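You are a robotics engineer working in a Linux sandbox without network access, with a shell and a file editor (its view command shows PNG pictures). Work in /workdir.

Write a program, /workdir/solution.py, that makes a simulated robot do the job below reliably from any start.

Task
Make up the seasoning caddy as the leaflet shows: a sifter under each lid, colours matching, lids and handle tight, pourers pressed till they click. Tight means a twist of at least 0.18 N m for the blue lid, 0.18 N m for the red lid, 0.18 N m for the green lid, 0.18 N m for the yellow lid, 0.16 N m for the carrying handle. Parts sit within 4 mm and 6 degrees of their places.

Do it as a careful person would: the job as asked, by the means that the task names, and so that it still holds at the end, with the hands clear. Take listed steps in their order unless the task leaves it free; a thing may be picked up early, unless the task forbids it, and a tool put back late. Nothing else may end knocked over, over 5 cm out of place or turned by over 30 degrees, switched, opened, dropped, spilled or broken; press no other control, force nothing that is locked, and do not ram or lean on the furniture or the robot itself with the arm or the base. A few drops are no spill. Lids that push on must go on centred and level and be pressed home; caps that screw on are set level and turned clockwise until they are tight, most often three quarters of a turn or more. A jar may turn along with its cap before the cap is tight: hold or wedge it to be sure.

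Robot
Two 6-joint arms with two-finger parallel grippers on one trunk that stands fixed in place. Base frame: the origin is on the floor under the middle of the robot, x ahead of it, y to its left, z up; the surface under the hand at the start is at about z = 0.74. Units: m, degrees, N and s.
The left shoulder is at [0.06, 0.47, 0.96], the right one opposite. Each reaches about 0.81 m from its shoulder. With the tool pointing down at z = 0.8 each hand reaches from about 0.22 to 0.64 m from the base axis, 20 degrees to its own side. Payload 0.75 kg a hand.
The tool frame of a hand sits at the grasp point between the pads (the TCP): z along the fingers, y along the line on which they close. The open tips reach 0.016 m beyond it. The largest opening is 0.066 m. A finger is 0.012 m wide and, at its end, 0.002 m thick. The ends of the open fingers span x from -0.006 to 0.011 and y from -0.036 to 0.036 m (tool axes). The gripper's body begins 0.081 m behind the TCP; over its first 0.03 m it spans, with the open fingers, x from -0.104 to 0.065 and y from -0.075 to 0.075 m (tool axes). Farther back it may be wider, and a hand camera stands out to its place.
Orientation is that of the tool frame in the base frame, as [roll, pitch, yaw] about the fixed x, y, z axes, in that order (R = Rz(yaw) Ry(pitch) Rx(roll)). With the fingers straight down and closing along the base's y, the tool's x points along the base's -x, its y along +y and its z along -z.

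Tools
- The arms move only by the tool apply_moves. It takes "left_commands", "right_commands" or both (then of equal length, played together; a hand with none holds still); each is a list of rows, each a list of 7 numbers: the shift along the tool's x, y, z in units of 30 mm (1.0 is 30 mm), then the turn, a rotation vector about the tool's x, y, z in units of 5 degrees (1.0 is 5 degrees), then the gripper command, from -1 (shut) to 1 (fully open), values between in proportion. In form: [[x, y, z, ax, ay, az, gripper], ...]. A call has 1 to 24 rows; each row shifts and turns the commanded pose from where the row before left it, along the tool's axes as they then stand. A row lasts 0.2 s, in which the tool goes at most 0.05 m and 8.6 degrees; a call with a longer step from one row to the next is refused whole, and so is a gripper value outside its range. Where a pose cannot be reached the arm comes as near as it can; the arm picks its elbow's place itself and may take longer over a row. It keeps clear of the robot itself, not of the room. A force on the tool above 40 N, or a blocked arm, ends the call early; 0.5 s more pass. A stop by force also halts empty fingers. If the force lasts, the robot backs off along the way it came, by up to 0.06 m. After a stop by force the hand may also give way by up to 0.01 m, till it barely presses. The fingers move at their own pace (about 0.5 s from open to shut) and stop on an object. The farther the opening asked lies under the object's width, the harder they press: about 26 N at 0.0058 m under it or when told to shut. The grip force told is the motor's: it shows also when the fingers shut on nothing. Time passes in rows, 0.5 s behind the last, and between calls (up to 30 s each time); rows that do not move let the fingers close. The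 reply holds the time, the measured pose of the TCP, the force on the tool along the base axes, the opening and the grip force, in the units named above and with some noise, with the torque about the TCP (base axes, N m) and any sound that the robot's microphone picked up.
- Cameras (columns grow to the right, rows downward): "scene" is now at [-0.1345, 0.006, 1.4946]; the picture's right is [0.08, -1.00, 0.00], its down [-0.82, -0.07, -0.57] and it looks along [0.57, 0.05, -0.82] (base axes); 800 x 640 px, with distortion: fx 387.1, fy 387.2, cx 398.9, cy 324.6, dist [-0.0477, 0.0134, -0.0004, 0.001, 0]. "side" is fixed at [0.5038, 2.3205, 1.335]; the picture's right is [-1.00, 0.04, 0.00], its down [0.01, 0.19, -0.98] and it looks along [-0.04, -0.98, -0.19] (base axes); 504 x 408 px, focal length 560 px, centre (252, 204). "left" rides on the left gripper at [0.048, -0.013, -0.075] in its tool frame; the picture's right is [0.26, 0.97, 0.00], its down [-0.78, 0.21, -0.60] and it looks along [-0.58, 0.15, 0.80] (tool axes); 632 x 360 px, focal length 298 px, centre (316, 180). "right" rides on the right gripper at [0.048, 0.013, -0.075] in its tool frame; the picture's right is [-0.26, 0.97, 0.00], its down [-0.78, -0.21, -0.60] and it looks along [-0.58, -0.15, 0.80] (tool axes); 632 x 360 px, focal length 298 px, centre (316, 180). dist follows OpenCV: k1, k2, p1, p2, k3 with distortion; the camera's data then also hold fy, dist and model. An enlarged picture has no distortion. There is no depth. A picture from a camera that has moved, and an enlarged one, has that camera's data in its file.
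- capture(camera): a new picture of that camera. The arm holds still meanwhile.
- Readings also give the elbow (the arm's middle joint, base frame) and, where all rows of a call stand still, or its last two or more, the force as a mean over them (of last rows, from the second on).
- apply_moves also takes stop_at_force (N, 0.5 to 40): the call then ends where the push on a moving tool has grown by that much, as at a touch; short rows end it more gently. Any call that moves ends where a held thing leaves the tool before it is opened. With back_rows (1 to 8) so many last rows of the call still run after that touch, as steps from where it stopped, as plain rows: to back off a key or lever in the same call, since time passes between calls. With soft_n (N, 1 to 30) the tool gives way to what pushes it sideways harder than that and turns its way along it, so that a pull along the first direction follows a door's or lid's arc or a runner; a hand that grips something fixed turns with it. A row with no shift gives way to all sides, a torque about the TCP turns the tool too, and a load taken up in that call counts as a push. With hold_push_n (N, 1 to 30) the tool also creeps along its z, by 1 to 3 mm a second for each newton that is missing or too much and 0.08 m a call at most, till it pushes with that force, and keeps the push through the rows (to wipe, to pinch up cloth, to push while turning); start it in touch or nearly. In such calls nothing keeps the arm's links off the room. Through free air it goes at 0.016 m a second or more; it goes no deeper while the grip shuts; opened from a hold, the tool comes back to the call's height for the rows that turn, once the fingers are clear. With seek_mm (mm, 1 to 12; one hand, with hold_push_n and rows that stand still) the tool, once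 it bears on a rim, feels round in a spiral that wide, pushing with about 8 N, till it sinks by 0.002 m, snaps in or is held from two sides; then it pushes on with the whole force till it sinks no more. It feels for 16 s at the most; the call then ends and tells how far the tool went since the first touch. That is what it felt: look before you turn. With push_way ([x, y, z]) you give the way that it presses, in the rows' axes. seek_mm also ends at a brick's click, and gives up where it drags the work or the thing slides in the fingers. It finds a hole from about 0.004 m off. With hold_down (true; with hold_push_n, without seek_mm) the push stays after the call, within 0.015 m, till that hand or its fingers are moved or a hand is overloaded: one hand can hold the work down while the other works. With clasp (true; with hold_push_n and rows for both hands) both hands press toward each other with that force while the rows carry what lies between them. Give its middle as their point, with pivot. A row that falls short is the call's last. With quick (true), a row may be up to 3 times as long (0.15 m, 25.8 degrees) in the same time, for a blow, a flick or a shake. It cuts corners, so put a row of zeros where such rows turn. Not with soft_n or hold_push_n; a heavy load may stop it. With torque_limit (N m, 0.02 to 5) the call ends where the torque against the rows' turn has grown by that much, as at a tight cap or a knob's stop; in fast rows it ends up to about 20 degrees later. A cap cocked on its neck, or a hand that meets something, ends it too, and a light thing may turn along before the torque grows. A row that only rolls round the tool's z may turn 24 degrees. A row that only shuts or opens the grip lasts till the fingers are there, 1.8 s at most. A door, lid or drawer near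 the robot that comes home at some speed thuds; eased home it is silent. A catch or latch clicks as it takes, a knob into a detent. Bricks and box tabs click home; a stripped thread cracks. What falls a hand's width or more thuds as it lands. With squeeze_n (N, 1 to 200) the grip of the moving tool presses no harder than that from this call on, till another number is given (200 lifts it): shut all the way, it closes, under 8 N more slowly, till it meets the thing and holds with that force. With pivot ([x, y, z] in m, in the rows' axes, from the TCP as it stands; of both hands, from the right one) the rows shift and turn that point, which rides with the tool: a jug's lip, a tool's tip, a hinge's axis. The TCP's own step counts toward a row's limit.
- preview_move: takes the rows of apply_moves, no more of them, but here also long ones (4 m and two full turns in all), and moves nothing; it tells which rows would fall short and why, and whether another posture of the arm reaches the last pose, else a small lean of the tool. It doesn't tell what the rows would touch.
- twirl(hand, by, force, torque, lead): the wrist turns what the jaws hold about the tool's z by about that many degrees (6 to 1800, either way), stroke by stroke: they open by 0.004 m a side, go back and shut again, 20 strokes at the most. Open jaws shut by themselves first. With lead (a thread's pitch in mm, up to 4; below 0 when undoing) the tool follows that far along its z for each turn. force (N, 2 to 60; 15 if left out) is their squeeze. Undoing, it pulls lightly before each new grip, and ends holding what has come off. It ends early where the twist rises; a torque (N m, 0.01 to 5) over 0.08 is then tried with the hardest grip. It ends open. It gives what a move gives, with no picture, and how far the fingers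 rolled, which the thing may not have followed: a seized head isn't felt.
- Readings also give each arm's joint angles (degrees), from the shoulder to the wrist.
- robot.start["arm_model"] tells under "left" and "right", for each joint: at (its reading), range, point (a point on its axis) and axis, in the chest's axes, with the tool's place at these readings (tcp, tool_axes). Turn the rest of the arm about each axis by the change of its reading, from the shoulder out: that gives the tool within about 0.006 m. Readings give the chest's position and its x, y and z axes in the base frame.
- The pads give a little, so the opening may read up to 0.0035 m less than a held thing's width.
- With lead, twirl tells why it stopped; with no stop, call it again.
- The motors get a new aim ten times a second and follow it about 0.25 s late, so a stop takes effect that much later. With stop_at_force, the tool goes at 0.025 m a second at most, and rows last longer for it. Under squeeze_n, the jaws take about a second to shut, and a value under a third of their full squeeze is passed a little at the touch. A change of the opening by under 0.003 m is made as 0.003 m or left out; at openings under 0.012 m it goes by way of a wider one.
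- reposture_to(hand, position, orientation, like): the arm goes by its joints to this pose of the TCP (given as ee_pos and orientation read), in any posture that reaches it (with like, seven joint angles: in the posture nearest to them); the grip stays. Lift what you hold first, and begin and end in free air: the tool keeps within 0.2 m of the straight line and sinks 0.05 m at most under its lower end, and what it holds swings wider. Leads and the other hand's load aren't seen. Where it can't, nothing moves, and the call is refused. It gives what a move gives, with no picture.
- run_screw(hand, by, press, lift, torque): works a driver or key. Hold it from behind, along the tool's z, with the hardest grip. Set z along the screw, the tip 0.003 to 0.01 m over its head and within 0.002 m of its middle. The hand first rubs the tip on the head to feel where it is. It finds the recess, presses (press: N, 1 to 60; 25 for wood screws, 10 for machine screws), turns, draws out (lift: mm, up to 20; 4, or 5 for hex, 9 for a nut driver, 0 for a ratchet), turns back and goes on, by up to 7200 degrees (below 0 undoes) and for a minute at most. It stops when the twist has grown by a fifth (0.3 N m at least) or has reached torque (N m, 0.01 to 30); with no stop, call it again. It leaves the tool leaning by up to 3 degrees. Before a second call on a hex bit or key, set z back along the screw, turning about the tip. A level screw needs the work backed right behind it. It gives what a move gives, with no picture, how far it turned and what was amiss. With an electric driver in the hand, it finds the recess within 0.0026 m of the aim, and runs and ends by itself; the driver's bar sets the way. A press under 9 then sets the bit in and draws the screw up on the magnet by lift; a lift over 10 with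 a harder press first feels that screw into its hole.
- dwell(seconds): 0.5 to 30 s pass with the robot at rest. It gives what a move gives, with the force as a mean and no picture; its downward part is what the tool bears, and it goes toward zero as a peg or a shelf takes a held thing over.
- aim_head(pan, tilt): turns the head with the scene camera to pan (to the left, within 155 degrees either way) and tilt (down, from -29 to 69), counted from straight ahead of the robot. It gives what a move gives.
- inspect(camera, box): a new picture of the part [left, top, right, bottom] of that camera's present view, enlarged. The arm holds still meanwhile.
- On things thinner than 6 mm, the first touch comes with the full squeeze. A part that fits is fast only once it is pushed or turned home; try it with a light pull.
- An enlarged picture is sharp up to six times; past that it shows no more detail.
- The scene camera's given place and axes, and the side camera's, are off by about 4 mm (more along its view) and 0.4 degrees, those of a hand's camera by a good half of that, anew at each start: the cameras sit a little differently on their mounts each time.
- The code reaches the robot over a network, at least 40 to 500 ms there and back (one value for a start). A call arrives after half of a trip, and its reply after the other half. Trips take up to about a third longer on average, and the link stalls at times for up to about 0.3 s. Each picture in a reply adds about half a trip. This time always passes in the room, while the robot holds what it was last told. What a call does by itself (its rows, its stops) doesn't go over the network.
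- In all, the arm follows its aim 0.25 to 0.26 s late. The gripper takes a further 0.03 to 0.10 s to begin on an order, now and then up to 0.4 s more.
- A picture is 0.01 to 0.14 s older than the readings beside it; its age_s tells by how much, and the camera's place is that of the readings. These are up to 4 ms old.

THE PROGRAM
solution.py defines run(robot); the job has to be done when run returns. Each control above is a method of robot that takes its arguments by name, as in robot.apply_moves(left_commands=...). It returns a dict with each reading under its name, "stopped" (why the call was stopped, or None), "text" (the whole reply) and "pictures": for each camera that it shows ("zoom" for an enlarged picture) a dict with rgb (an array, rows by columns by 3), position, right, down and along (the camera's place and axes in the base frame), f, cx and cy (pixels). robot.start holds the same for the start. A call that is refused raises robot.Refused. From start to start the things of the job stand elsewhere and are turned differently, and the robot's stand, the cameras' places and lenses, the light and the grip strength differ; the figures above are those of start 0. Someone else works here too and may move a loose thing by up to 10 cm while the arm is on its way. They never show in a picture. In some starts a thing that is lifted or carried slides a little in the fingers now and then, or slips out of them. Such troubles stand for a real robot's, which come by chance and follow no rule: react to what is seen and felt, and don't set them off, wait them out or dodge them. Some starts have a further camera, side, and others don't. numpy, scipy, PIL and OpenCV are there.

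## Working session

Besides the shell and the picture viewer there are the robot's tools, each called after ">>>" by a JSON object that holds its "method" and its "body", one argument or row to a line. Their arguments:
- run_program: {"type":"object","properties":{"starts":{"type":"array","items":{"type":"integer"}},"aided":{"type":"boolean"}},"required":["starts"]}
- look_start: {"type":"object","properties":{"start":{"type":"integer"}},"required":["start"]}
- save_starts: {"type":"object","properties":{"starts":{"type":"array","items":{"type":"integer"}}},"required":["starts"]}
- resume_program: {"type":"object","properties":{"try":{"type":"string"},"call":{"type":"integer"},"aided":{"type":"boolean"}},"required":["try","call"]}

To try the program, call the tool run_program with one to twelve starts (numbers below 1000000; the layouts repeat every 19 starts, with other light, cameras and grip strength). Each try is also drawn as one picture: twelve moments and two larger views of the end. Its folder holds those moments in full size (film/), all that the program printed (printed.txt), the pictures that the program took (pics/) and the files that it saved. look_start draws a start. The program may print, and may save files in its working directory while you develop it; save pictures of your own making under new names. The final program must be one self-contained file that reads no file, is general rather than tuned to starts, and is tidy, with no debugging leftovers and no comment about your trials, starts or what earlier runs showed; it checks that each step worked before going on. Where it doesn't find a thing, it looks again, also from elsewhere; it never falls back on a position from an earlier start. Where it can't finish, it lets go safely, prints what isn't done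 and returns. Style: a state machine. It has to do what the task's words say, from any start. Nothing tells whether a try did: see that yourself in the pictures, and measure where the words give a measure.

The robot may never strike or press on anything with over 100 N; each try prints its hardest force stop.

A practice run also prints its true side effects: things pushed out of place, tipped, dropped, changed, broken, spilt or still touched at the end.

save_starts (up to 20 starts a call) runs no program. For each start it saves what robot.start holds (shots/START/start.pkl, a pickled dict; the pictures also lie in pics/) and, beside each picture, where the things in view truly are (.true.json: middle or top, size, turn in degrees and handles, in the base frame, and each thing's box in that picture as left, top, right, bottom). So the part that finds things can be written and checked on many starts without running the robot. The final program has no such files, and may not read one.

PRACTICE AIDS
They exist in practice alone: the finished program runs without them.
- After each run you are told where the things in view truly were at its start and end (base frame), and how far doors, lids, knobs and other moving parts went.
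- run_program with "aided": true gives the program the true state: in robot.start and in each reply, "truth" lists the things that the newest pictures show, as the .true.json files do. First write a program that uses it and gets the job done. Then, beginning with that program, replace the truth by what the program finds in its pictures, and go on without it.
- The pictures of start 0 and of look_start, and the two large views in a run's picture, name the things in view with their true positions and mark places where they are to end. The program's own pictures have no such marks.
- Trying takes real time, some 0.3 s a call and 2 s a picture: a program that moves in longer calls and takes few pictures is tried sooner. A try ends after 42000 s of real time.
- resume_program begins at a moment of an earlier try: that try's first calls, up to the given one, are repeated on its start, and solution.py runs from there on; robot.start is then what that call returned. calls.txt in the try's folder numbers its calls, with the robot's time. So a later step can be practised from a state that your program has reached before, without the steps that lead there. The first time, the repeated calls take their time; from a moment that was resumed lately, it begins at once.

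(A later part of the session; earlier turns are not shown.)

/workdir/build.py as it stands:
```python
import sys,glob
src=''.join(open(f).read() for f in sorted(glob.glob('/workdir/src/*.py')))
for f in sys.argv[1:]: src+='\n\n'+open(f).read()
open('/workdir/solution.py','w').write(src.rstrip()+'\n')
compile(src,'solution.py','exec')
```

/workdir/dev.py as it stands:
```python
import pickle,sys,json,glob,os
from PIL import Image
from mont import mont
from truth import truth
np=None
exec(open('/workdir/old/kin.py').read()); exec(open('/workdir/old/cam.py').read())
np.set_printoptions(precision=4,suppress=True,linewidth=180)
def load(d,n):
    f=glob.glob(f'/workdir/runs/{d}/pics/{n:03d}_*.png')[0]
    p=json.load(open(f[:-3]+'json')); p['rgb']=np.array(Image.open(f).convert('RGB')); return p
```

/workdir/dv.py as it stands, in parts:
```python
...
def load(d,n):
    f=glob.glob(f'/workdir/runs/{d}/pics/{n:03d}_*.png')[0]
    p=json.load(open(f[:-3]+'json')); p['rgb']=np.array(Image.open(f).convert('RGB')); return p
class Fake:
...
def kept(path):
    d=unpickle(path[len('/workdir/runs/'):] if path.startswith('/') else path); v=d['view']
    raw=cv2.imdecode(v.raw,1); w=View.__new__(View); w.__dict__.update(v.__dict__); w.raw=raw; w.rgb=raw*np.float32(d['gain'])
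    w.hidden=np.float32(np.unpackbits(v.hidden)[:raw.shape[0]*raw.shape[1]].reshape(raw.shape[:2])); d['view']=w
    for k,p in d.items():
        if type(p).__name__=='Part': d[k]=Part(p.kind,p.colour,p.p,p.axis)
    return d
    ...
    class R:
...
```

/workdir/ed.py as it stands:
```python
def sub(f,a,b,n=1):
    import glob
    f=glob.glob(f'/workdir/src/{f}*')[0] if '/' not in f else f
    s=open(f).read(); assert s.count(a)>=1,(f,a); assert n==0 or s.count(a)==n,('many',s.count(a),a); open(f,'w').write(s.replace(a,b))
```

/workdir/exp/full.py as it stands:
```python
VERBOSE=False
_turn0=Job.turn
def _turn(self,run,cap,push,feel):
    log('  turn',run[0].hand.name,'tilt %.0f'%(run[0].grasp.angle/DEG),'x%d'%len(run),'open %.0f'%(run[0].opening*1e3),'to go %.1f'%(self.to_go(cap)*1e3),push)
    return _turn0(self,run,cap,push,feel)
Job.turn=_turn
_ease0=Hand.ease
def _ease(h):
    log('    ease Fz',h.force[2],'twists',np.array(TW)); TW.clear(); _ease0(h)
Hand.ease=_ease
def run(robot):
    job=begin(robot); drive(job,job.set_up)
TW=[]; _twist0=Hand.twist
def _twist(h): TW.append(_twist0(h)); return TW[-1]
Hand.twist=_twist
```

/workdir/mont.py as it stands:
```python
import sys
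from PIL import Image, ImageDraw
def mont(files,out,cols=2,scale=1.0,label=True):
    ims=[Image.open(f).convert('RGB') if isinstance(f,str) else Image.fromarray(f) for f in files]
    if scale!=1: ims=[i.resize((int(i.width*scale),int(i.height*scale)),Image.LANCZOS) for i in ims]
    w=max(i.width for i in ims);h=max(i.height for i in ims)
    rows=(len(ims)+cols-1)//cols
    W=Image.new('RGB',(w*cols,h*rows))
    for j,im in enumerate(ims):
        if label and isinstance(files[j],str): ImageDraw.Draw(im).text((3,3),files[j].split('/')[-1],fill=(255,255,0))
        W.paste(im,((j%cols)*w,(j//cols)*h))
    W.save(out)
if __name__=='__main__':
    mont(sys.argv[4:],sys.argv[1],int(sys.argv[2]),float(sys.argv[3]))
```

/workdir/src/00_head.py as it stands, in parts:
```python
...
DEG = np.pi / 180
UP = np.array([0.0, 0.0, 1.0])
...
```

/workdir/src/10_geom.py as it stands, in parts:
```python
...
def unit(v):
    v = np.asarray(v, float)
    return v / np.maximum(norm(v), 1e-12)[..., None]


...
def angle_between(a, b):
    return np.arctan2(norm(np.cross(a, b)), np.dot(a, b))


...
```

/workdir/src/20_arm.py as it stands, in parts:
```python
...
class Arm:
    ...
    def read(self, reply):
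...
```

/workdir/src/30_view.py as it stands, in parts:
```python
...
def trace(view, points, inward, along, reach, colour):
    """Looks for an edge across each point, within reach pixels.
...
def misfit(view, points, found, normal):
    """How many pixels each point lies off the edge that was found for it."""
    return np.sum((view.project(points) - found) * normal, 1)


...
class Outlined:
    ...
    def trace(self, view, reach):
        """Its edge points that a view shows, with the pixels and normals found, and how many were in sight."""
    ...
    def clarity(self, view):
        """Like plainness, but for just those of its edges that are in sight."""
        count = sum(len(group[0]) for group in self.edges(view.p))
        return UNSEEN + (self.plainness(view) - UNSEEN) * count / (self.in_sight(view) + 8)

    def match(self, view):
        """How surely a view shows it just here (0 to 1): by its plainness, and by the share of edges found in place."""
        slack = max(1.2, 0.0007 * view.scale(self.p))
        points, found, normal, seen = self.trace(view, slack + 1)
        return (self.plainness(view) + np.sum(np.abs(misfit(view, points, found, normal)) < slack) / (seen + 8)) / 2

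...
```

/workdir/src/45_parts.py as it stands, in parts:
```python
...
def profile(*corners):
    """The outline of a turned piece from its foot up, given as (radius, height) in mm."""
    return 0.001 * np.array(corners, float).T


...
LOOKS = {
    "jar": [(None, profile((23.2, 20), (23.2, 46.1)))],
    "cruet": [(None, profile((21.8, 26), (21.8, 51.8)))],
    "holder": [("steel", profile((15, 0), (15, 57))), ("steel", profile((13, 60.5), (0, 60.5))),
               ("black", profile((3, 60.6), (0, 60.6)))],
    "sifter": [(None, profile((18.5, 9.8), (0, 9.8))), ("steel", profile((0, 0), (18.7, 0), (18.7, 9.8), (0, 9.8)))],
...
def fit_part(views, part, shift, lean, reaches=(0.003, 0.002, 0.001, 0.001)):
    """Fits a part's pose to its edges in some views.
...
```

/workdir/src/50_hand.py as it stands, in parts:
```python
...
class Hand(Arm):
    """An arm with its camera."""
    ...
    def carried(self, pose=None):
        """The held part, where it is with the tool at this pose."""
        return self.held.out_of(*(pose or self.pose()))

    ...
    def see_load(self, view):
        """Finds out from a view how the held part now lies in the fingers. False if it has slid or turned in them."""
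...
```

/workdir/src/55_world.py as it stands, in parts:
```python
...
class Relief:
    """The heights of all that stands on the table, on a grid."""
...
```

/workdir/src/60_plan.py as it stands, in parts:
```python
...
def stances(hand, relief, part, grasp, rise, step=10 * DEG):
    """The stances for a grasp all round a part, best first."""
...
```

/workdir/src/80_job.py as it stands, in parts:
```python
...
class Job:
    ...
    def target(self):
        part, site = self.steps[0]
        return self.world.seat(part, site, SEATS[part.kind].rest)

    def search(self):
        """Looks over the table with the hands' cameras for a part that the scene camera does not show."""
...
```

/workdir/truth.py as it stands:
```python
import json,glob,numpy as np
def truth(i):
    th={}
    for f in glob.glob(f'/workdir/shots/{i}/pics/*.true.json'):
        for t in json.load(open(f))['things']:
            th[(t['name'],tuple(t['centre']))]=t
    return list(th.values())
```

```bash
cd /workdir && cat > t55.py <<'E'
from dv import *
import re
D=[]
for run in sorted(glob.glob('runs/046_*')):
    L=open(run+'/dev.log').read().split('\n')
    for a,b in zip(L,L[1:]):
        m=re.match(r'\[(\d+) .*REL (cruet|jar) (\w) (\S+) (\S+)',b)
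        if not m or ' load ' not in a: continue
        dz=float(re.search(r'TRUE-est \[([^\]]*)\]',a).group(1).split()[2])*1e-3
        d=kept(f'{run[5:]}/k_%04d_load.pkl'%int(m[1])); p,R=d['pose']; h=Hand.__new__(Hand); h.held=d['held']; h.grasp=d['grasp']; h.width=d['width']; h.pose=lambda q=None,p=p,R=R:(p,R); h.name='x'
        h.see_load(d['view']); f=h.carried(); y=unit(R[:,1]*[1,1,0]); al=np.cross(y,UP)
        D.append((m[2],d['view'],f,f.middle+al*float(m[4])*1e-3+y*float(m[5])*1e-3+dz*UP,al))
for kind,x in (('jar',[23.2,20,46.1]),('cruet',[21.8,26,51.8])):
    x=np.array(x,float)
    def stats(x):
        LOOKS[kind]=[(None,profile((x[0],x[1]),(x[0],x[2])))]; E=[]
        for k,v,f,true,al in D:
            if k!=kind: continue
            g=f
            for _ in range(4): g=fit_part([v],g,np.eye(3)*.003,np.diag([1,1,0])*DEG,(0.002,0.001,0.001))[0]
            t=g.trace(v,2)
            E.append([(true-g.middle)@al*1e3,(true-g.middle)[2]*1e3,g.axis@al/DEG,np.abs(misfit(v,*t[:3])).mean()])
        return np.array(E)
    for cand in ([x]+([[23.2,19.5,45.5],[23.3,19.4,45.6],[23.3,19,45.3],[23.2,19.3,45.4]] if kind=='jar' else [[22.2,23.3,50.5],[22.2,24,50.2],[22.2,24,50.5],[22.1,24.4,50.6],[22.3,23.6,50.2],[22.2,24.4,50.7]])):
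        E=stats(np.array(cand,float)); print(kind,cand,'along,z,tilt,misfit',E.mean(0).round(2),'sd',E.std(0).round(2),len(E))
E
python3 t55.py
```

```text
jar [23.2 20.  46.1] along,z,tilt,misfit [ 0.7  -0.12 -0.32  0.16] sd [0.84 0.53 0.33 0.04] 30
jar [23.2, 19.5, 45.5] along,z,tilt,misfit [ 0.69 -0.6  -0.18  0.16] sd [0.84 0.53 0.33 0.04] 30
jar [23.3, 19.4, 45.6] along,z,tilt,misfit [ 0.4  -0.35 -0.31  0.15] sd [0.84 0.55 0.33 0.04] 30
jar [23.3, 19, 45.3] along,z,tilt,misfit [ 0.42 -0.76 -0.45  0.15] sd [0.84 0.55 0.33 0.05] 30
jar [23.2, 19.3, 45.4] along,z,tilt,misfit [ 0.7  -0.81 -0.32  0.15] sd [0.84 0.53 0.33 0.04] 30
cruet [21.8 26.  51.8] along,z,tilt,misfit [ 1.97  0.5  -0.03  0.24] sd [0.6  0.48 0.48 0.07] 20
cruet [22.2, 23.3, 50.5] along,z,tilt,misfit [ 1.05 -0.41 -1.14  0.22] sd [0.57 0.52 0.49 0.09] 20
cruet [22.2, 24, 50.2] along,z,tilt,misfit [0.63 0.33 0.05 0.24] sd [0.59 0.58 0.49 0.07] 20
cruet [22.2, 24, 50.5] along,z,tilt,misfit [ 0.75  0.31 -0.32  0.24] sd [0.59 0.55 0.49 0.08] 20
cruet [22.1, 24.4, 50.6] along,z,tilt,misfit [ 1.    0.27 -0.09  0.24] sd [0.59 0.54 0.49 0.07] 20
cruet [22.3, 23.6, 50.2] along,z,tilt,misfit [ 0.43  0.36 -0.3   0.24] sd [0.59 0.57 0.49 0.08] 20
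cruet [22.2, 24.4, 50.7] along,z,tilt,misfit [ 0.68  0.71 -0.08  0.23] sd [0.6  0.57 0.49 0.07] 20
```

```bash
cd /workdir && python3 - <<'E'
from ed import sub
sub('45','profile((23.2, 20), (23.2, 46.1))','profile((23.3, 19.8), (23.3, 45.9))')
sub('45','profile((21.8, 26), (21.8, 51.8))','profile((22.3, 23.6), (22.3, 49.8))')
sub('80','stances(hand, Relief(self.world), self.target(), hand.grasp, 0.035)','stances(hand, Relief(self.world), self.target(), hand.grasp, 0.03)')
E
cat > t56.py <<'E'
from dv import *
L=pickle.load(open('tmp/pourer_loads.pkl','rb')); first={}
for f,c,a in L: first.setdefault((f.split('/')[0],c,a),[]).append(f)
for k,fs in first.items():
    h=Hand.__new__(Hand); h.held=h0=kept(fs[0])['held']; h.name='x'; row=[]
    for f in fs[:5]:
        d=kept(f); p,R=d['pose']; h.grasp=d['grasp']; h.width=d['width']; h.pose=lambda q=None,p=p,R=R:(p,R)
        ok=h.see_load(d['view']); row.append('%s %.1f %.2f%s|'%(np.round((h.held.p-h0.p)*1e3,1),angle_between(h.held.axis,h0.axis)/DEG,h.carried().clarity(d['view']),'' if ok else '!'))
    print(k[0][-2:],k[1][0],k[2],*row[:3],row[-1])
E
python3 t56.py; python3 t8.py "range(0,19,6)" 2>&1 | tail -8 | cut -c1-200
```

```text
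50 b 45 [ 0.1 -0.2 -0.4] 0.5 0.82| [ 0.1 -0.2 -0.4] 0.5 0.83| [ 0.1 -0.2 -0.4] 0.5 0.83|
50 o 45 [ 2.1 -0.1 -0.6] 0.6 0.74| [ 2.2 -0.1 -0.8] 0.4 0.75| [ 2.2 -0.1 -0.8] 0.4 0.75|
52 b 45 [0.  0.2 0.6] 0.8 0.83| [-0.   0.3  0.8] 0.7 0.83| [-0.   0.3  0.8] 0.7 0.83|
52 o 75 [-0.2  0.4  1.1] 0.3 0.65| [-0.2  0.4  1.1] 0.3 0.67| [-0.2  0.4  1.1] 0.3 0.67|
66 b 45 [ 0.6  0.  -0.1] 1.1 0.81| [ 0.6  0.1 -0.2] 1.0 0.84| [ 0.6  0.1 -0.2] 1.0 0.84|
66 o 55 [-1.9  0.1  2.5] 1.2 0.74| [-1.8  0.1  2.5] 1.2 0.74| [-1.8  0.1  2.5] 1.2 0.74|
44 b 65 [-0.5 -0.  -0.2] 0.4 0.86| [-0.5 -0.  -0.2] 0.4 0.88| [-0.5 -0.  -0.2] 0.4 0.87| [-0.6  0.  -0. ] 0.4 0.87|
44 b 75 [-0.3 -0.  -0.7] 4.2 0.90!| [-0.3 -0.  -0.8] 4.2 0.89| [-0.2 -0.1 -0.8] 4.2 0.76| [-0.2 -0.1 -0.8] 4.2 0.76|
44 o 30 [-0.1 -0.   0.7] 0.5 0.66| [-0.2 -0.   0.8] 0.3 0.66| [-0.3 -0.   1. ] 0.3 0.67| [-0.3 -0.   1. ] 0.3 0.67|
45 b 55 [0.  0.1 0.1] 0.4 0.86| [0.1 0.1 0.1] 0.4 0.86| [ 0.1  0.1 -0. ] 0.4 0.87| [ 0.1  0.1 -0. ] 0.4 0.87|
45 o 45 [-0.2  0.   0.5] 0.5 0.72| [-0.2  0.   0.5] 0.5 0.72| [-0.2 -0.1  0.5] 0.5 0.59| [-0.2 -0.1  0.5] 0.5 0.59|
51 b 65 [-1.1  0.7  0.6] 6.3 0.90!| [-1.   0.7  0.5] 6.3 0.90| [-1.   0.6  0.4] 6.4 0.90| [-1.1  0.7  0.4] 6.4 0.89|
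51 b 90 [ 0.1  0.8 -0.6] 0.5 0.85| [ 0.2  0.8 -1. ] 0.4 0.85| [ 0.3  0.8 -1.2] 0.5 0.82| [ 0.3  0.8 -1.2] 0.5 0.82|
51 o 30 [-0.4  0.9  0.7] 0.2 0.70| [-0.1  0.8 -0.3] 0.3 0.69| [-0.3  0.7  0. ] 0.5 0.66| [-0.3  0.7  0. ] 0.5 0.66|
61 b 45 [-0.1  0.2 -0.7] 0.4 0.54| [-0.  -0.2 -0.7] 0.5 0.60| [-0.  -0.2 -0.7] 0.6 0.70| [-0.  -0.2 -0.7] 0.6 0.70|
61 o 30 [-1.2  0.  -0.3] 0.2 0.69| [-1.3 -0.1 -0.1] 0.3 0.69| [-1.5 -0.   0. ] 0.6 0.66| [-1.5 -0.   0. ] 0.6 0.66|
0 jb:l20/0>0 jr:l20/0>0 jg:l20/0>0 jy:l20/0>0 cb:l20/0>0 co:l20/0>0 hs:l20/0>0 13s
6 jb:l20/0>0 jr:l20/0>0 jg:l20/0>0 jy:l20/0>0 cb:l20/0>0 co:l20/0>0 hs:l20/0>0 11s
12 jb:l20/0>0 jr:l20/0>0 jg:l20/0>0 jy:l20/0>0 cb:l20/0>0 co:l20/0>0 hs:l20/0>0 hs:RELAY r105/3 4 14s
18 jb:l20/0>0 jr:l20/0>0 jg:l20/0>0 jy:l20/0>0 cb:l20/0>0 co:l20/0>0 hs:l20/0>0 14s
```

```bash
cd /workdir && python3 build.py exp/dev.py exp/full.py && cp -r src old/src_047
```

```text
(no output)
```

>>> {"method": "run_program", "body": {
  "starts": [57,40,41,43,46,48,49,53],
  "aided": true
}}

```text
start 57: the program ran to its end; ended at 2216 s after 1142 calls; force stops 0; side effects: none; picture: runs/047_start57/film.png
truly, at the start (base frame, m): bamboo caddy middle [0.448, -0.01, 0.761], turned -170.0 degrees; salt jar middle [0.466, 0.286, 0.779], turned 54.0 degrees; sifter middle [0.468, -0.296, 0.749], turned -125.0 degrees; chilli jar middle [0.309, 0.276, 0.775], turned -66.0 degrees; sifter middle [0.37, -0.37, 0.749], turned 69.0 degrees; pepper jar middle [0.398, 0.29, 0.779], turned -90.0 degrees; sifter middle [0.372, -0.442, 0.749], turned 88.0 degrees; cumin jar middle [0.488, 0.375, 0.779], turned -90.0 degrees; sifter middle [0.328, -0.295, 0.745], turned 90.0 degrees; soy cruet middle [0.555, 0.277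, 0.796], turned 126.0 degrees; vinegar cruet middle [0.561, 0.371, 0.796], turned -94.0 degrees; toothpick holder middle [0.555, 0.214, 0.774], turned -81.0 degrees; blue lid middle [0.592, -0.358, 0.755], turned -87.0 degrees; red lid middle [0.573, -0.435, 0.755], turned -90.0 degrees; green lid middle [0.488, -0.435, 0.755], turned -90.0 degrees; yellow lid middle [0.515, -0.372, 0.755], turned 86.0 degrees
truly, at the end (base frame, m): bamboo caddy middle [0.386, 0.057, 0.761], turned -6.0 degrees; salt jar middle [0.275, 0.03, 0.787], turned 108.0 degrees; chilli jar middle [0.345, 0.024, 0.787], turned -174.0 degrees; pepper jar middle [0.418, 0.014, 0.787], turned -40.0 degrees; cumin jar middle [0.49, 0.008, 0.787], turned 61.0 degrees; soy cruet middle [0.282, 0.107, 0.804], turned 86.0 degrees; vinegar cruet middle [0.496, 0.083, 0.804], turned -123.0 degrees; toothpick holder middle [0.441, 0.09, 0.782], turned -102.0 degrees; blue lid middle [0.275, 0.03, 0.818], turned 76.0 degrees; red lid middle [0.345, 0.024, 0.818], turned 116.0 degrees; green lid middle [0.418, 0.014, 0.818], turned 2.0 degrees; yellow lid middle [0.49, 0.008, 0.818], turned -46.0 degrees; black pourer middle [0.282, 0.107, 0.867], turned -39.0 degrees; orange pourer middle [0.496, 0.083, 0.867], turned 151.0 degrees; carrying handle middle [0.377, 0.088, 0.841], turned -60.0 degrees
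blue jar: done
red jar: the left camera does not see it where it was
red jar: done
green jar: done
yellow jar: done
sifter on the blue jar: done
sifter on the red jar: done
sifter on the green jar: done
sifter on the yellow jar: done
blue lid: done
red lid: done
green lid: done
yellow lid: done
black cruet: done
orange cruet: done
black pourer: done
orange pourer: done
holder: done
handle: done
The caddy is made up.

start 40: the program ran to its end; ended at 2125 s after 1086 calls; force stops 0; side effects: none; picture: runs/047_start40/film.png
truly, at the start (base frame, m): bamboo caddy middle [0.433, 0.011, 0.761], turned -126.0 degrees; salt jar middle [0.493, 0.253, 0.779], turned 91.0 degrees; sifter middle [0.399, -0.226, 0.749], turned -88.0 degrees; chilli jar middle [0.388, 0.426, 0.779], turned 3.0 degrees; sifter middle [0.423, -0.285, 0.749], turned 62.0 degrees; pepper jar middle [0.379, 0.357, 0.779], turned -59.0 degrees; sifter middle [0.416, -0.348, 0.749], turned -107.0 degrees; cumin jar middle [0.493, 0.371, 0.779], turned -79.0 degrees; sifter middle [0.405, -0.424, 0.749], turned -88.0 degrees; soy cruet middle [0.576, 0.325, 0.796], turned -91.0 degrees; vinegar cruet middle [0.577, 0.41, 0.796], turned -91.0 degrees; toothpick holder middle [0.597, 0.269, 0.774], turned 163.0 degrees; blue lid middle [0.49, -0.237, 0.755], turned -88.0 degrees; red lid middle [0.6, -0.304, 0.755], turned 50.0 degrees; green lid middle [0.495, -0.407, 0.755], turned -88.0 degrees; yellow lid middle [0.522, -0.339, 0.755], turned 15.0 degrees
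truly, at the end (base frame, m): bamboo caddy middle [0.391, 0.081, 0.761], turned -8.0 degrees; salt jar middle [0.279, 0.06, 0.787], turned 137.0 degrees; chilli jar middle [0.351, 0.049, 0.787], turned 110.0 degrees; pepper jar middle [0.422, 0.037, 0.787], turned 53.0 degrees; cumin jar middle [0.494, 0.029, 0.787], turned 5.0 degrees; soy cruet middle [0.29, 0.134, 0.804], turned -176.0 degrees; vinegar cruet middle [0.503, 0.102, 0.804], turned -121.0 degrees; toothpick holder middle [0.446, 0.112, 0.782], turned 133.0 degrees; blue lid middle [0.279, 0.06, 0.818], turned 76.0 degrees; red lid middle [0.351, 0.049, 0.818], turned -172.0 degrees; green lid middle [0.422, 0.037, 0.818], turned 8.0 degrees; yellow lid middle [0.494, 0.029, 0.818], turned -161.0 degrees; black pourer middle [0.29, 0.134, 0.867], turned -170.0 degrees; orange pourer middle [0.503, 0.102, 0.867], turned 58.0 degrees; carrying handle middle [0.384, 0.112, 0.841], turned -108.0 degrees
blue jar: done
red jar: done
green jar: the left camera does not see it where it was
green jar: done
yellow jar: done
sifter on the blue jar: done
sifter on the red jar: done
sifter on the green jar: done
sifter on the yellow jar: done
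blue lid: done
red lid: done
green lid: done
yellow lid: done
black cruet: the left hand was stopped: stopped in row 4 (left hand): the held thing left the tool; the commanded pose is now the measured one
black cruet: done
orange cruet: done
black pourer: done
orange pourer: done
holder: done
handle: done
The caddy is made up.

start 41: the program ran to its end; ended at 1940 s after 1080 calls; force stops 0; side effects: none; picture: runs/047_start41/film.png
truly, at the start (base frame, m): bamboo caddy middle [0.44, 0.164, 0.761], turned 173.0 degrees; salt jar middle [0.325, 0.402, 0.775], turned 58.0 degrees; sifter middle [0.436, -0.046, 0.749], turned 28.0 degrees; chilli jar middle [0.411, 0.59, 0.779], turned 147.0 degrees; sifter middle [0.398, -0.117, 0.749], turned -90.0 degrees; pepper jar middle [0.393, 0.479, 0.779], turned -57.0 degrees; sifter middle [0.325, -0.148, 0.745], turned -94.0 degrees; cumin jar middle [0.488, 0.575, 0.779], turned -90.0 degrees; sifter middle [0.418, -0.204, 0.749], turned 171.0 degrees; soy cruet middle [0.666, 0.596, 0.792], turned 162.0 degrees; vinegar cruet middle [0.578, 0.575, 0.796], turned -90.0 degrees; toothpick holder middle [0.602, 0.38, 0.774], turned -118.0 degrees; blue lid middle [0.518, -0.069, 0.755], turned -36.0 degrees; red lid middle [0.598, -0.181, 0.755], turned -126.0 degrees; green lid middle [0.488, -0.235, 0.755], turned -90.0 degrees; yellow lid middle [0.488, -0.15, 0.755], turned -90.0 degrees
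truly, at the end (base frame, m): bamboo caddy middle [0.389, 0.106, 0.761], turned -5.0 degrees; salt jar middle [0.279, 0.078, 0.787], turned 67.0 degrees; chilli jar middle [0.351, 0.07, 0.787], turned 139.0 degrees; pepper jar middle [0.421, 0.066, 0.787], turned -52.0 degrees; cumin jar middle [0.494, 0.059, 0.787], turned 16.0 degrees; soy cruet middle [0.285, 0.152, 0.804], turned 73.0 degrees; vinegar cruet middle [0.501, 0.134, 0.804], turned -140.0 degrees; toothpick holder middle [0.443, 0.141, 0.782], turned -148.0 degrees; blue lid middle [0.279, 0.078, 0.818], turned 53.0 degrees; red lid middle [0.351, 0.07, 0.818], turned -20.0 degrees; green lid middle [0.421, 0.066, 0.818], turned 14.0 degrees; yellow lid middle [0.494, 0.059, 0.818], turned 77.0 degrees; black pourer middle [0.285, 0.152, 0.867], turned 140.0 degrees; orange pourer middle [0.501, 0.134, 0.867], turned 170.0 degrees; carrying handle middle [0.379, 0.137, 0.841], turned -91.0 degrees; parts tray middle [0.488, 0.49, 0.745], turned -90.0 degrees
blue jar: done
red jar: done
green jar: done
yellow jar: done
sifter on the blue jar: done
sifter on the red jar: done
sifter on the green jar: done
sifter on the yellow jar: done
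blue lid: done
red lid: done
green lid: done
yellow lid: the left hand cannot reach
yellow lid: done
black cruet: done
orange cruet: done
black pourer: done
orange pourer: done
holder: done
handle: done
The caddy is made up.

start 43: the program ran to its end; ended at 2544 s after 1238 calls; force stops 0; side effects: none; picture: runs/047_start43/film.png
truly, at the start (base frame, m): bamboo caddy middle [0.468, 0.01, 0.761], turned -83.0 degrees; salt jar middle [0.405, 0.255, 0.779], turned 111.0 degrees; sifter middle [0.335, -0.212, 0.749], turned -88.0 degrees; chilli jar middle [0.39, 0.347, 0.779], turned -64.0 degrees; sifter middle [0.499, -0.295, 0.749], turned 127.0 degrees; pepper jar middle [0.271, 0.346, 0.775], turned -176.0 degrees; sifter middle [0.314, -0.34, 0.749], turned -178.0 degrees; cumin jar middle [0.333, 0.441, 0.779], turned -159.0 degrees; sifter middle [0.356, -0.411, 0.749], turned 169.0 degrees; soy cruet middle [0.521, 0.404, 0.796], turned 108.0 degrees; vinegar cruet middle [0.616, 0.459, 0.792], turned 40.0 degrees; toothpick holder middle [0.539, 0.284, 0.774], turned -110.0 degrees; blue lid middle [0.399, -0.237, 0.755], turned -29.0 degrees; red lid middle [0.517, -0.39, 0.755], turned -88.0 degrees; green lid middle [0.423, -0.398, 0.755], turned 129.0 degrees; yellow lid middle [0.429, -0.308, 0.755], turned -88.0 degrees
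truly, at the end (base frame, m): bamboo caddy middle [0.406, 0.059, 0.761], turned -11.0 degrees; salt jar middle [0.293, 0.041, 0.787], turned -141.0 degrees; chilli jar middle [0.363, 0.027, 0.787], turned 29.0 degrees; pepper jar middle [0.433, 0.013, 0.787], turned 11.0 degrees; cumin jar middle [0.504, 0.001, 0.787], turned -163.0 degrees; soy cruet middle [0.307, 0.118, 0.804], turned 68.0 degrees; vinegar cruet middle [0.52, 0.074, 0.804], turned 1.0 degrees; toothpick holder middle [0.462, 0.087, 0.782], turned -130.0 degrees; blue lid middle [0.293, 0.041, 0.818], turned 159.0 degrees; red lid middle [0.363, 0.027, 0.818], turned 66.0 degrees; green lid middle [0.433, 0.013, 0.818], turned -114.0 degrees; yellow lid middle [0.504, 0.001, 0.818], turned -27.0 degrees; black pourer middle [0.307, 0.118, 0.867], turned 29.0 degrees; orange pourer middle [0.52, 0.074, 0.867], turned 149.0 degrees; carrying handle middle [0.4, 0.09, 0.841], turned -58.0 degrees
blue jar: done
red jar: done
green jar: done
yellow jar: done
sifter on the blue jar: done
sifter on the red jar: done
sifter on the green jar: done
sifter on the yellow jar: done
blue lid: the left camera does not make out the caddy
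blue lid: done
red lid: done
green lid: done
yellow lid: done
black cruet: done
orange cruet: done
black pourer: done
orange pourer: done
holder: done
handle: done
The caddy is made up.

start 46: the program did not end by itself; ended at 525 s after 275 calls; force stops 0; side effects: caddy lid0 is still touched; picture: runs/047_start46/film.png
truly, at the start (base frame, m): bamboo caddy middle [0.424, -0.03, 0.761], turned -107.0 degrees; salt jar middle [0.4, 0.19, 0.779], turned -7.0 degrees; sifter middle [0.348, -0.251, 0.749], turned -90.0 degrees; chilli jar middle [0.273, 0.366, 0.775], turned -6.0 degrees; sifter middle [0.498, -0.357, 0.749], turned -2.0 degrees; pepper jar middle [0.364, 0.299, 0.779], turned -36.0 degrees; sifter middle [0.337, -0.317, 0.749], turned 134.0 degrees; cumin jar middle [0.436, 0.393, 0.779], turned 39.0 degrees; sifter middle [0.348, -0.449, 0.749], turned -90.0 degrees; soy cruet middle [0.522, 0.25, 0.796], turned 52.0 degrees; vinegar cruet middle [0.528, 0.375, 0.796], turned -90.0 degrees; toothpick holder middle [0.598, 0.374, 0.77], turned -165.0 degrees; blue lid middle [0.469, -0.271, 0.755], turned 62.0 degrees; red lid middle [0.523, -0.435, 0.755], turned -90.0 degrees; green lid middle [0.455, -0.445, 0.755], turned -79.0 degrees; yellow lid middle [0.407, -0.355, 0.755], turned -150.0 degrees
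truly, at the end (base frame, m): bamboo caddy middle [0.377, 0.054, 0.761], turned -7.0 degrees; salt jar middle [0.264, 0.029, 0.787], turned -37.0 degrees; sifter middle [0.409, 0.012, 0.821], turned -100.0 degrees; chilli jar middle [0.338, 0.02, 0.787], turned -46.0 degrees; sifter middle [0.264, 0.029, 0.821], turned 68.0 degrees; pepper jar middle [0.409, 0.012, 0.787], turned -86.0 degrees; sifter middle [0.338, 0.02, 0.821], turned 164.0 degrees; cumin jar middle [0.479, 0.004, 0.787], turned -21.0 degrees; sifter middle [0.479, 0.004, 0.821], turned -110.0 degrees; soy cruet middle [0.522, 0.25, 0.796], turned 52.0 degrees; vinegar cruet middle [0.528, 0.375, 0.796], turned -90.0 degrees; toothpick holder middle [0.598, 0.374, 0.77], turned -165.0 degrees; blue lid middle [0.467, -0.271, 0.794], turned 62.0 degrees; red lid middle [0.523, -0.435, 0.755], turned -90.0 degrees; green lid middle [0.455, -0.445, 0.755], turned -79.0 degrees; yellow lid middle [0.407, -0.355, 0.755], turned -150.0 degrees
blue jar: done
red jar: done
green jar: done
yellow jar: done
sifter on the blue jar: done
sifter on the red jar: done
sifter on the green jar: done
sifter on the yellow jar: done

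start 48: the program ran to its end; ended at 2274 s after 1117 calls; force stops 0; side effects: none; picture: runs/047_start48/film.png
truly, at the start (base frame, m): bamboo caddy middle [0.447, 0.119, 0.761], turned -13.0 degrees; salt jar middle [0.486, 0.381, 0.779], turned 3.0 degrees; sifter middle [0.495, -0.193, 0.749], turned -44.0 degrees; chilli jar middle [0.404, 0.533, 0.779], turned -4.0 degrees; sifter middle [0.383, -0.105, 0.749], turned 92.0 degrees; pepper jar middle [0.323, 0.528, 0.775], turned -143.0 degrees; sifter middle [0.571, -0.186, 0.749], turned -118.0 degrees; cumin jar middle [0.488, 0.525, 0.779], turned -90.0 degrees; sifter middle [0.422, -0.303, 0.749], turned -174.0 degrees; soy cruet middle [0.578, 0.44, 0.796], turned -90.0 degrees; vinegar cruet middle [0.578, 0.525, 0.796], turned -90.0 degrees; toothpick holder middle [0.571, 0.377, 0.774], turned -2.0 degrees; blue lid middle [0.488, -0.115, 0.755], turned -90.0 degrees; red lid middle [0.6, -0.293, 0.755], turned 164.0 degrees; green lid middle [0.488, -0.285, 0.755], turned -90.0 degrees; yellow lid middle [0.413, -0.233, 0.755], turned -26.0 degrees
truly, at the end (base frame, m): bamboo caddy middle [0.403, 0.088, 0.761], turned -7.0 degrees; salt jar middle [0.292, 0.064, 0.787], turned 31.0 degrees; sifter middle [0.292, 0.064, 0.821], turned 80.0 degrees; chilli jar middle [0.363, 0.056, 0.787], turned 33.0 degrees; sifter middle [0.504, 0.037, 0.821], turned 152.0 degrees; pepper jar middle [0.435, 0.046, 0.787], turned -109.0 degrees; sifter middle [0.363, 0.055, 0.821], turned 76.0 degrees; cumin jar middle [0.504, 0.037, 0.787], turned -38.0 degrees; sifter middle [0.435, 0.046, 0.821], turned -61.0 degrees; soy cruet middle [0.302, 0.138, 0.804], turned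 -130.0 degrees; vinegar cruet middle [0.514, 0.112, 0.804], turned -146.0 degrees; toothpick holder middle [0.458, 0.12, 0.782], turned -32.0 degrees; blue lid middle [0.292, 0.064, 0.818], turned 11.0 degrees; red lid middle [0.363, 0.056, 0.818], turned -42.0 degrees; green lid middle [0.435, 0.046, 0.818], turned 46.0 degrees; yellow lid middle [0.504, 0.037, 0.818], turned 169.0 degrees
blue jar: done
red jar: done
green jar: done
yellow jar: done
sifter on the blue jar: done
sifter on the red jar: done
sifter on the green jar: done
sifter on the yellow jar: done
blue lid: done
red lid: done
green lid: done
yellow lid: the right camera does not see it where it was
yellow lid: done
black cruet: done
orange cruet: done
black pourer: done
orange pourer: done
holder: done
handle: done
The caddy is made up.

start 49: the program ran to its end; ended at 1950 s after 1049 calls; force stops 0; side effects: none; picture: runs/047_start49/film.png
truly, at the start (base frame, m): bamboo caddy middle [0.43, 0.138, 0.761], turned 77.0 degrees; salt jar middle [0.48, 0.372, 0.779], turned -88.0 degrees; sifter middle [0.401, -0.122, 0.749], turned -88.0 degrees; chilli jar middle [0.385, 0.539, 0.779], turned -88.0 degrees; sifter middle [0.376, -0.186, 0.749], turned 136.0 degrees; pepper jar middle [0.368, 0.436, 0.779], turned 58.0 degrees; sifter middle [0.405, -0.254, 0.749], turned -88.0 degrees; cumin jar middle [0.475, 0.542, 0.779], turned -88.0 degrees; sifter middle [0.407, -0.32, 0.749], turned -88.0 degrees; soy cruet middle [0.543, 0.465, 0.796], turned 123.0 degrees; vinegar cruet middle [0.565, 0.544, 0.796], turned -88.0 degrees; toothpick holder middle [0.588, 0.394, 0.774], turned 122.0 degrees; blue lid middle [0.471, -0.183, 0.755], turned -131.0 degrees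; red lid middle [0.592, -0.295, 0.755], turned 83.0 degrees; green lid middle [0.466, -0.268, 0.755], turned 10.0 degrees; yellow lid middle [0.55, -0.209, 0.755], turned 61.0 degrees
truly, at the end (base frame, m): bamboo caddy middle [0.389, 0.085, 0.761], turned -2.0 degrees; salt jar middle [0.281, 0.051, 0.787], turned -85.0 degrees; chilli jar middle [0.353, 0.049, 0.787], turned -115.0 degrees; pepper jar middle [0.425, 0.044, 0.787], turned 76.0 degrees; cumin jar middle [0.496, 0.042, 0.787], turned -27.0 degrees; soy cruet middle [0.284, 0.127, 0.804], turned 54.0 degrees; vinegar cruet middle [0.498, 0.119, 0.804], turned -138.0 degrees; toothpick holder middle [0.44, 0.123, 0.782], turned 92.0 degrees; blue lid middle [0.281, 0.051, 0.818], turned -31.0 degrees; red lid middle [0.353, 0.049, 0.818], turned -173.0 degrees; green lid middle [0.425, 0.044, 0.818], turned 140.0 degrees; yellow lid middle [0.496, 0.042, 0.818], turned -133.0 degrees; black pourer middle [0.284, 0.127, 0.867], turned -169.0 degrees; orange pourer middle [0.498, 0.119, 0.867], turned 156.0 degrees; carrying handle middle [0.379, 0.115, 0.841], turned 90.0 degrees; parts tray middle [0.477, 0.457, 0.745], turned -88.0 degrees
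blue jar: done
red jar: done
green jar: done
yellow jar: done
sifter on the blue jar: done
sifter on the red jar: done
sifter on the green jar: done
sifter on the yellow jar: done
blue lid: done
red lid: done
green lid: done
yellow lid: done
black cruet: done
orange cruet: done
black pourer: done
orange pourer: done
holder: done
handle: done
The caddy is made up.

start 53: the program ran to its end; ended at 2084 s after 1125 calls; force stops 0; side effects: none; picture: runs/047_start53/film.png
truly, at the start (base frame, m): bamboo caddy middle [0.494, 0.171, 0.761], turned 8.0 degrees; salt jar middle [0.371, 0.482, 0.775], turned 73.0 degrees; sifter middle [0.409, -0.189, 0.749], turned 126.0 degrees; chilli jar middle [0.448, 0.575, 0.779], turned -90.0 degrees; sifter middle [0.432, -0.12, 0.749], turned -97.0 degrees; pepper jar middle [0.45, 0.473, 0.779], turned 9.0 degrees; sifter middle [0.598, -0.071, 0.749], turned 67.0 degrees; cumin jar middle [0.538, 0.575, 0.779], turned -90.0 degrees; sifter middle [0.416, -0.251, 0.749], turned -97.0 degrees; soy cruet middle [0.605, 0.487, 0.796], turned 2.0 degrees; vinegar cruet middle [0.628, 0.575, 0.796], turned -90.0 degrees; toothpick holder middle [0.628, 0.405, 0.774], turned -90.0 degrees; blue lid middle [0.505, -0.061, 0.755], turned -7.0 degrees; red lid middle [0.618, -0.274, 0.755], turned 136.0 degrees; green lid middle [0.533, -0.251, 0.755], turned -31.0 degrees; yellow lid middle [0.502, -0.13, 0.755], turned 142.0 degrees
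truly, at the end (base frame, m): bamboo caddy middle [0.425, 0.09, 0.761], turned -1.0 degrees; salt jar middle [0.317, 0.056, 0.787], turned 146.0 degrees; chilli jar middle [0.389, 0.053, 0.787], turned 56.0 degrees; pepper jar middle [0.461, 0.05, 0.787], turned 146.0 degrees; cumin jar middle [0.533, 0.05, 0.787], turned 48.0 degrees; soy cruet middle [0.318, 0.131, 0.804], turned -48.0 degrees; vinegar cruet middle [0.533, 0.126, 0.804], turned -140.0 degrees; toothpick holder middle [0.476, 0.128, 0.782], turned -120.0 degrees; blue lid middle [0.317, 0.056, 0.818], turned 54.0 degrees; red lid middle [0.389, 0.053, 0.818], turned -22.0 degrees; green lid middle [0.461, 0.05, 0.818], turned 106.0 degrees; yellow lid middle [0.533, 0.05, 0.818], turned -90.0 degrees; black pourer middle [0.318, 0.131, 0.867], turned -140.0 degrees; orange pourer middle [0.533, 0.126, 0.867], turned 176.0 degrees; carrying handle middle [0.414, 0.12, 0.841], turned -101.0 degrees
blue jar: done
red jar: done
green jar: the left camera does not see it where it was
green jar: done
yellow jar: done
sifter on the blue jar: done
sifter on the red jar: done
sifter on the green jar: done
sifter on the yellow jar: done
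blue lid: done
red lid: done
green lid: done
yellow lid: done
black cruet: done
orange cruet: done
black pourer: done
orange pourer: done
holder: done
handle: done
The caddy is made up.
```

```bash
cd /workdir; ls runs/047_start46 | grep -v "^v_\|^k_\|^ck_"; tail -8 runs/047_start46/dev.log | cut -c1-200; tail -5 runs/047_start46/calls.txt; tail -20 runs/047_start46/printed.txt; ls -la --time-style=full-iso runs/047_start46/ck_27* runs/047_start46/dev.log runs/047_start46/calls.txt runs/047_start46/film.png runs/047_start46/ck_2[0-6]*; ls -la --time-style=full-iso runs/047_*/film.png
```

```text
calls.txt
dev.log
film
film.png
follow.pkl
pics
printed.txt
solution.py
[252 484s]       stack moved [ 0.1 -0.4] REL sifter r -0.6 -0.1
[254 485s]   load sifter shift [-0.09 -0.03  0.23] axis [ 0.27  0.3  -0.1 ] clar 0.90 w 36.2 ang 20 TRUE-est [0.5 3.7 0.3] tilt 1/0 True
[254 485s]       stack moved [-0.  -0.3] REL sifter r -0.4 -0.4
[258 489s]   load sifter shift [ 0.04  0.02 -0.05] axis [ 0.03 -0.01 -0.01] clar 0.89 w 36.2 ang 20 TRUE-est [0.6 3.6 0.1] tilt 1/0 True
[262 494s]   seated sifter r20 [ 0.29  0.89 -0.43] [-0.11  0.14] plain 0.99 TRUE-est [0.2 4.  0.4] tilt 0/0
[267 503s]   caddy scene True [-0.26 -0.39  0.13] [376.62  50.14 352.82]
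[267 503s] checkpoint fetch blue lid
[269 516s]   refind blue lid [ 0.64 -0.35  0.08] turn 0 plain 0.71 TRUE-est [ 0.5  4.  -0.6] tilt 0/0
271 519.5 s apply_moves
272 520.7 s apply_moves
273 521.8 s apply_moves
274 523.4 s apply_moves
275 524.5 s apply_moves
blue jar: done
red jar: done
green jar: done
yellow jar: done
sifter on the blue jar: done
sifter on the red jar: done
sifter on the green jar: done
sifter on the yellow jar: done
-rw-r--r-- 1 agent agent    6108 1970-01-01 00:00:00.000000000 +0000 runs/047_start46/calls.txt
-rw-r--r-- 1 agent agent 9746048 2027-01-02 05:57:47.603253172 +0000 runs/047_start46/ck_200.pkl
-rw-r--r-- 1 agent agent 9745818 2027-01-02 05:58:18.863254491 +0000 runs/047_start46/ck_217.pkl
-rw-r--r-- 1 agent agent 9745848 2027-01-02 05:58:34.027255130 +0000 runs/047_start46/ck_225.pkl
-rw-r--r-- 1 agent agent 9745618 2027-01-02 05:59:07.355256536 +0000 runs/047_start46/ck_242.pkl
-rw-r--r-- 1 agent agent 9745648 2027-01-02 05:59:21.051257114 +0000 runs/047_start46/ck_250.pkl
-rw-r--r-- 1 agent agent 9745419 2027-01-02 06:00:03.895258921 +0000 runs/047_start46/ck_267.pkl
-rw-r--r-- 1 agent agent    7403 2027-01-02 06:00:19.099259562 +0000 runs/047_start46/dev.log
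-rw-r--r-- 1 agent agent 1091633 1970-01-01 00:00:00.000000000 +0000 runs/047_start46/film.png
-rw-r--r-- 1 agent agent 1086354 1970-01-01 00:00:00.000000000 +0000 runs/047_start40/film.png
-rw-r--r-- 1 agent agent 1023085 1970-01-01 00:00:00.000000000 +0000 runs/047_start41/film.png
-rw-r--r-- 1 agent agent 1036942 1970-01-01 00:00:00.000000000 +0000 runs/047_start43/film.png
-rw-r--r-- 1 agent agent 1091633 1970-01-01 00:00:00.000000000 +0000 runs/047_start46/film.png
-rw-r--r-- 1 agent agent 1046589 1970-01-01 00:00:00.000000000 +0000 runs/047_start48/film.png
-rw-r--r-- 1 agent agent 1045983 1970-01-01 00:00:00.000000000 +0000 runs/047_start49/film.png
-rw-r--r-- 1 agent agent 1077448 1970-01-01 00:00:00.000000000 +0000 runs/047_start53/film.png
-rw-r--r-- 1 agent agent 1031178 1970-01-01 00:00:00.000000000 +0000 runs/047_start57/film.pngls: cannot access 'runs/047_start46/ck_27*': No such file or directory
```

```bash
cd /workdir && grep TROUBLE runs/047_*/dev.log | cut -c1-190; free -m; dmesg 2>/dev/null | tail -5
```

```text
runs/047_start40/dev.log:[115 265s] TROUBLE fetch green jar the left camera does not see it where it was
runs/047_start40/dev.log:[781 1611s] TROUBLE place black cruet the left hand was stopped: stopped in row 4 (left hand): the held thing left the tool; the commanded pose is now the measured o
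runs/047_start41/dev.log:[637 1240s] TROUBLE screw yellow lid the left hand cannot reach
runs/047_start43/dev.log:[357 741s] TROUBLE screw blue lid the left camera does not make out the caddy
runs/047_start48/dev.log:[643 1414s] TROUBLE fetch yellow lid the right camera does not see it where it was
runs/047_start53/dev.log:[122 239s] TROUBLE fetch green jar the left camera does not see it where it was
runs/047_start57/dev.log:[115 270s] TROUBLE fetch red jar the left camera does not see it where it was
               total        used        free      shared  buff/cache   available
Mem:            3984         358        3641          13         218        3626
Swap:              0           0           0
```

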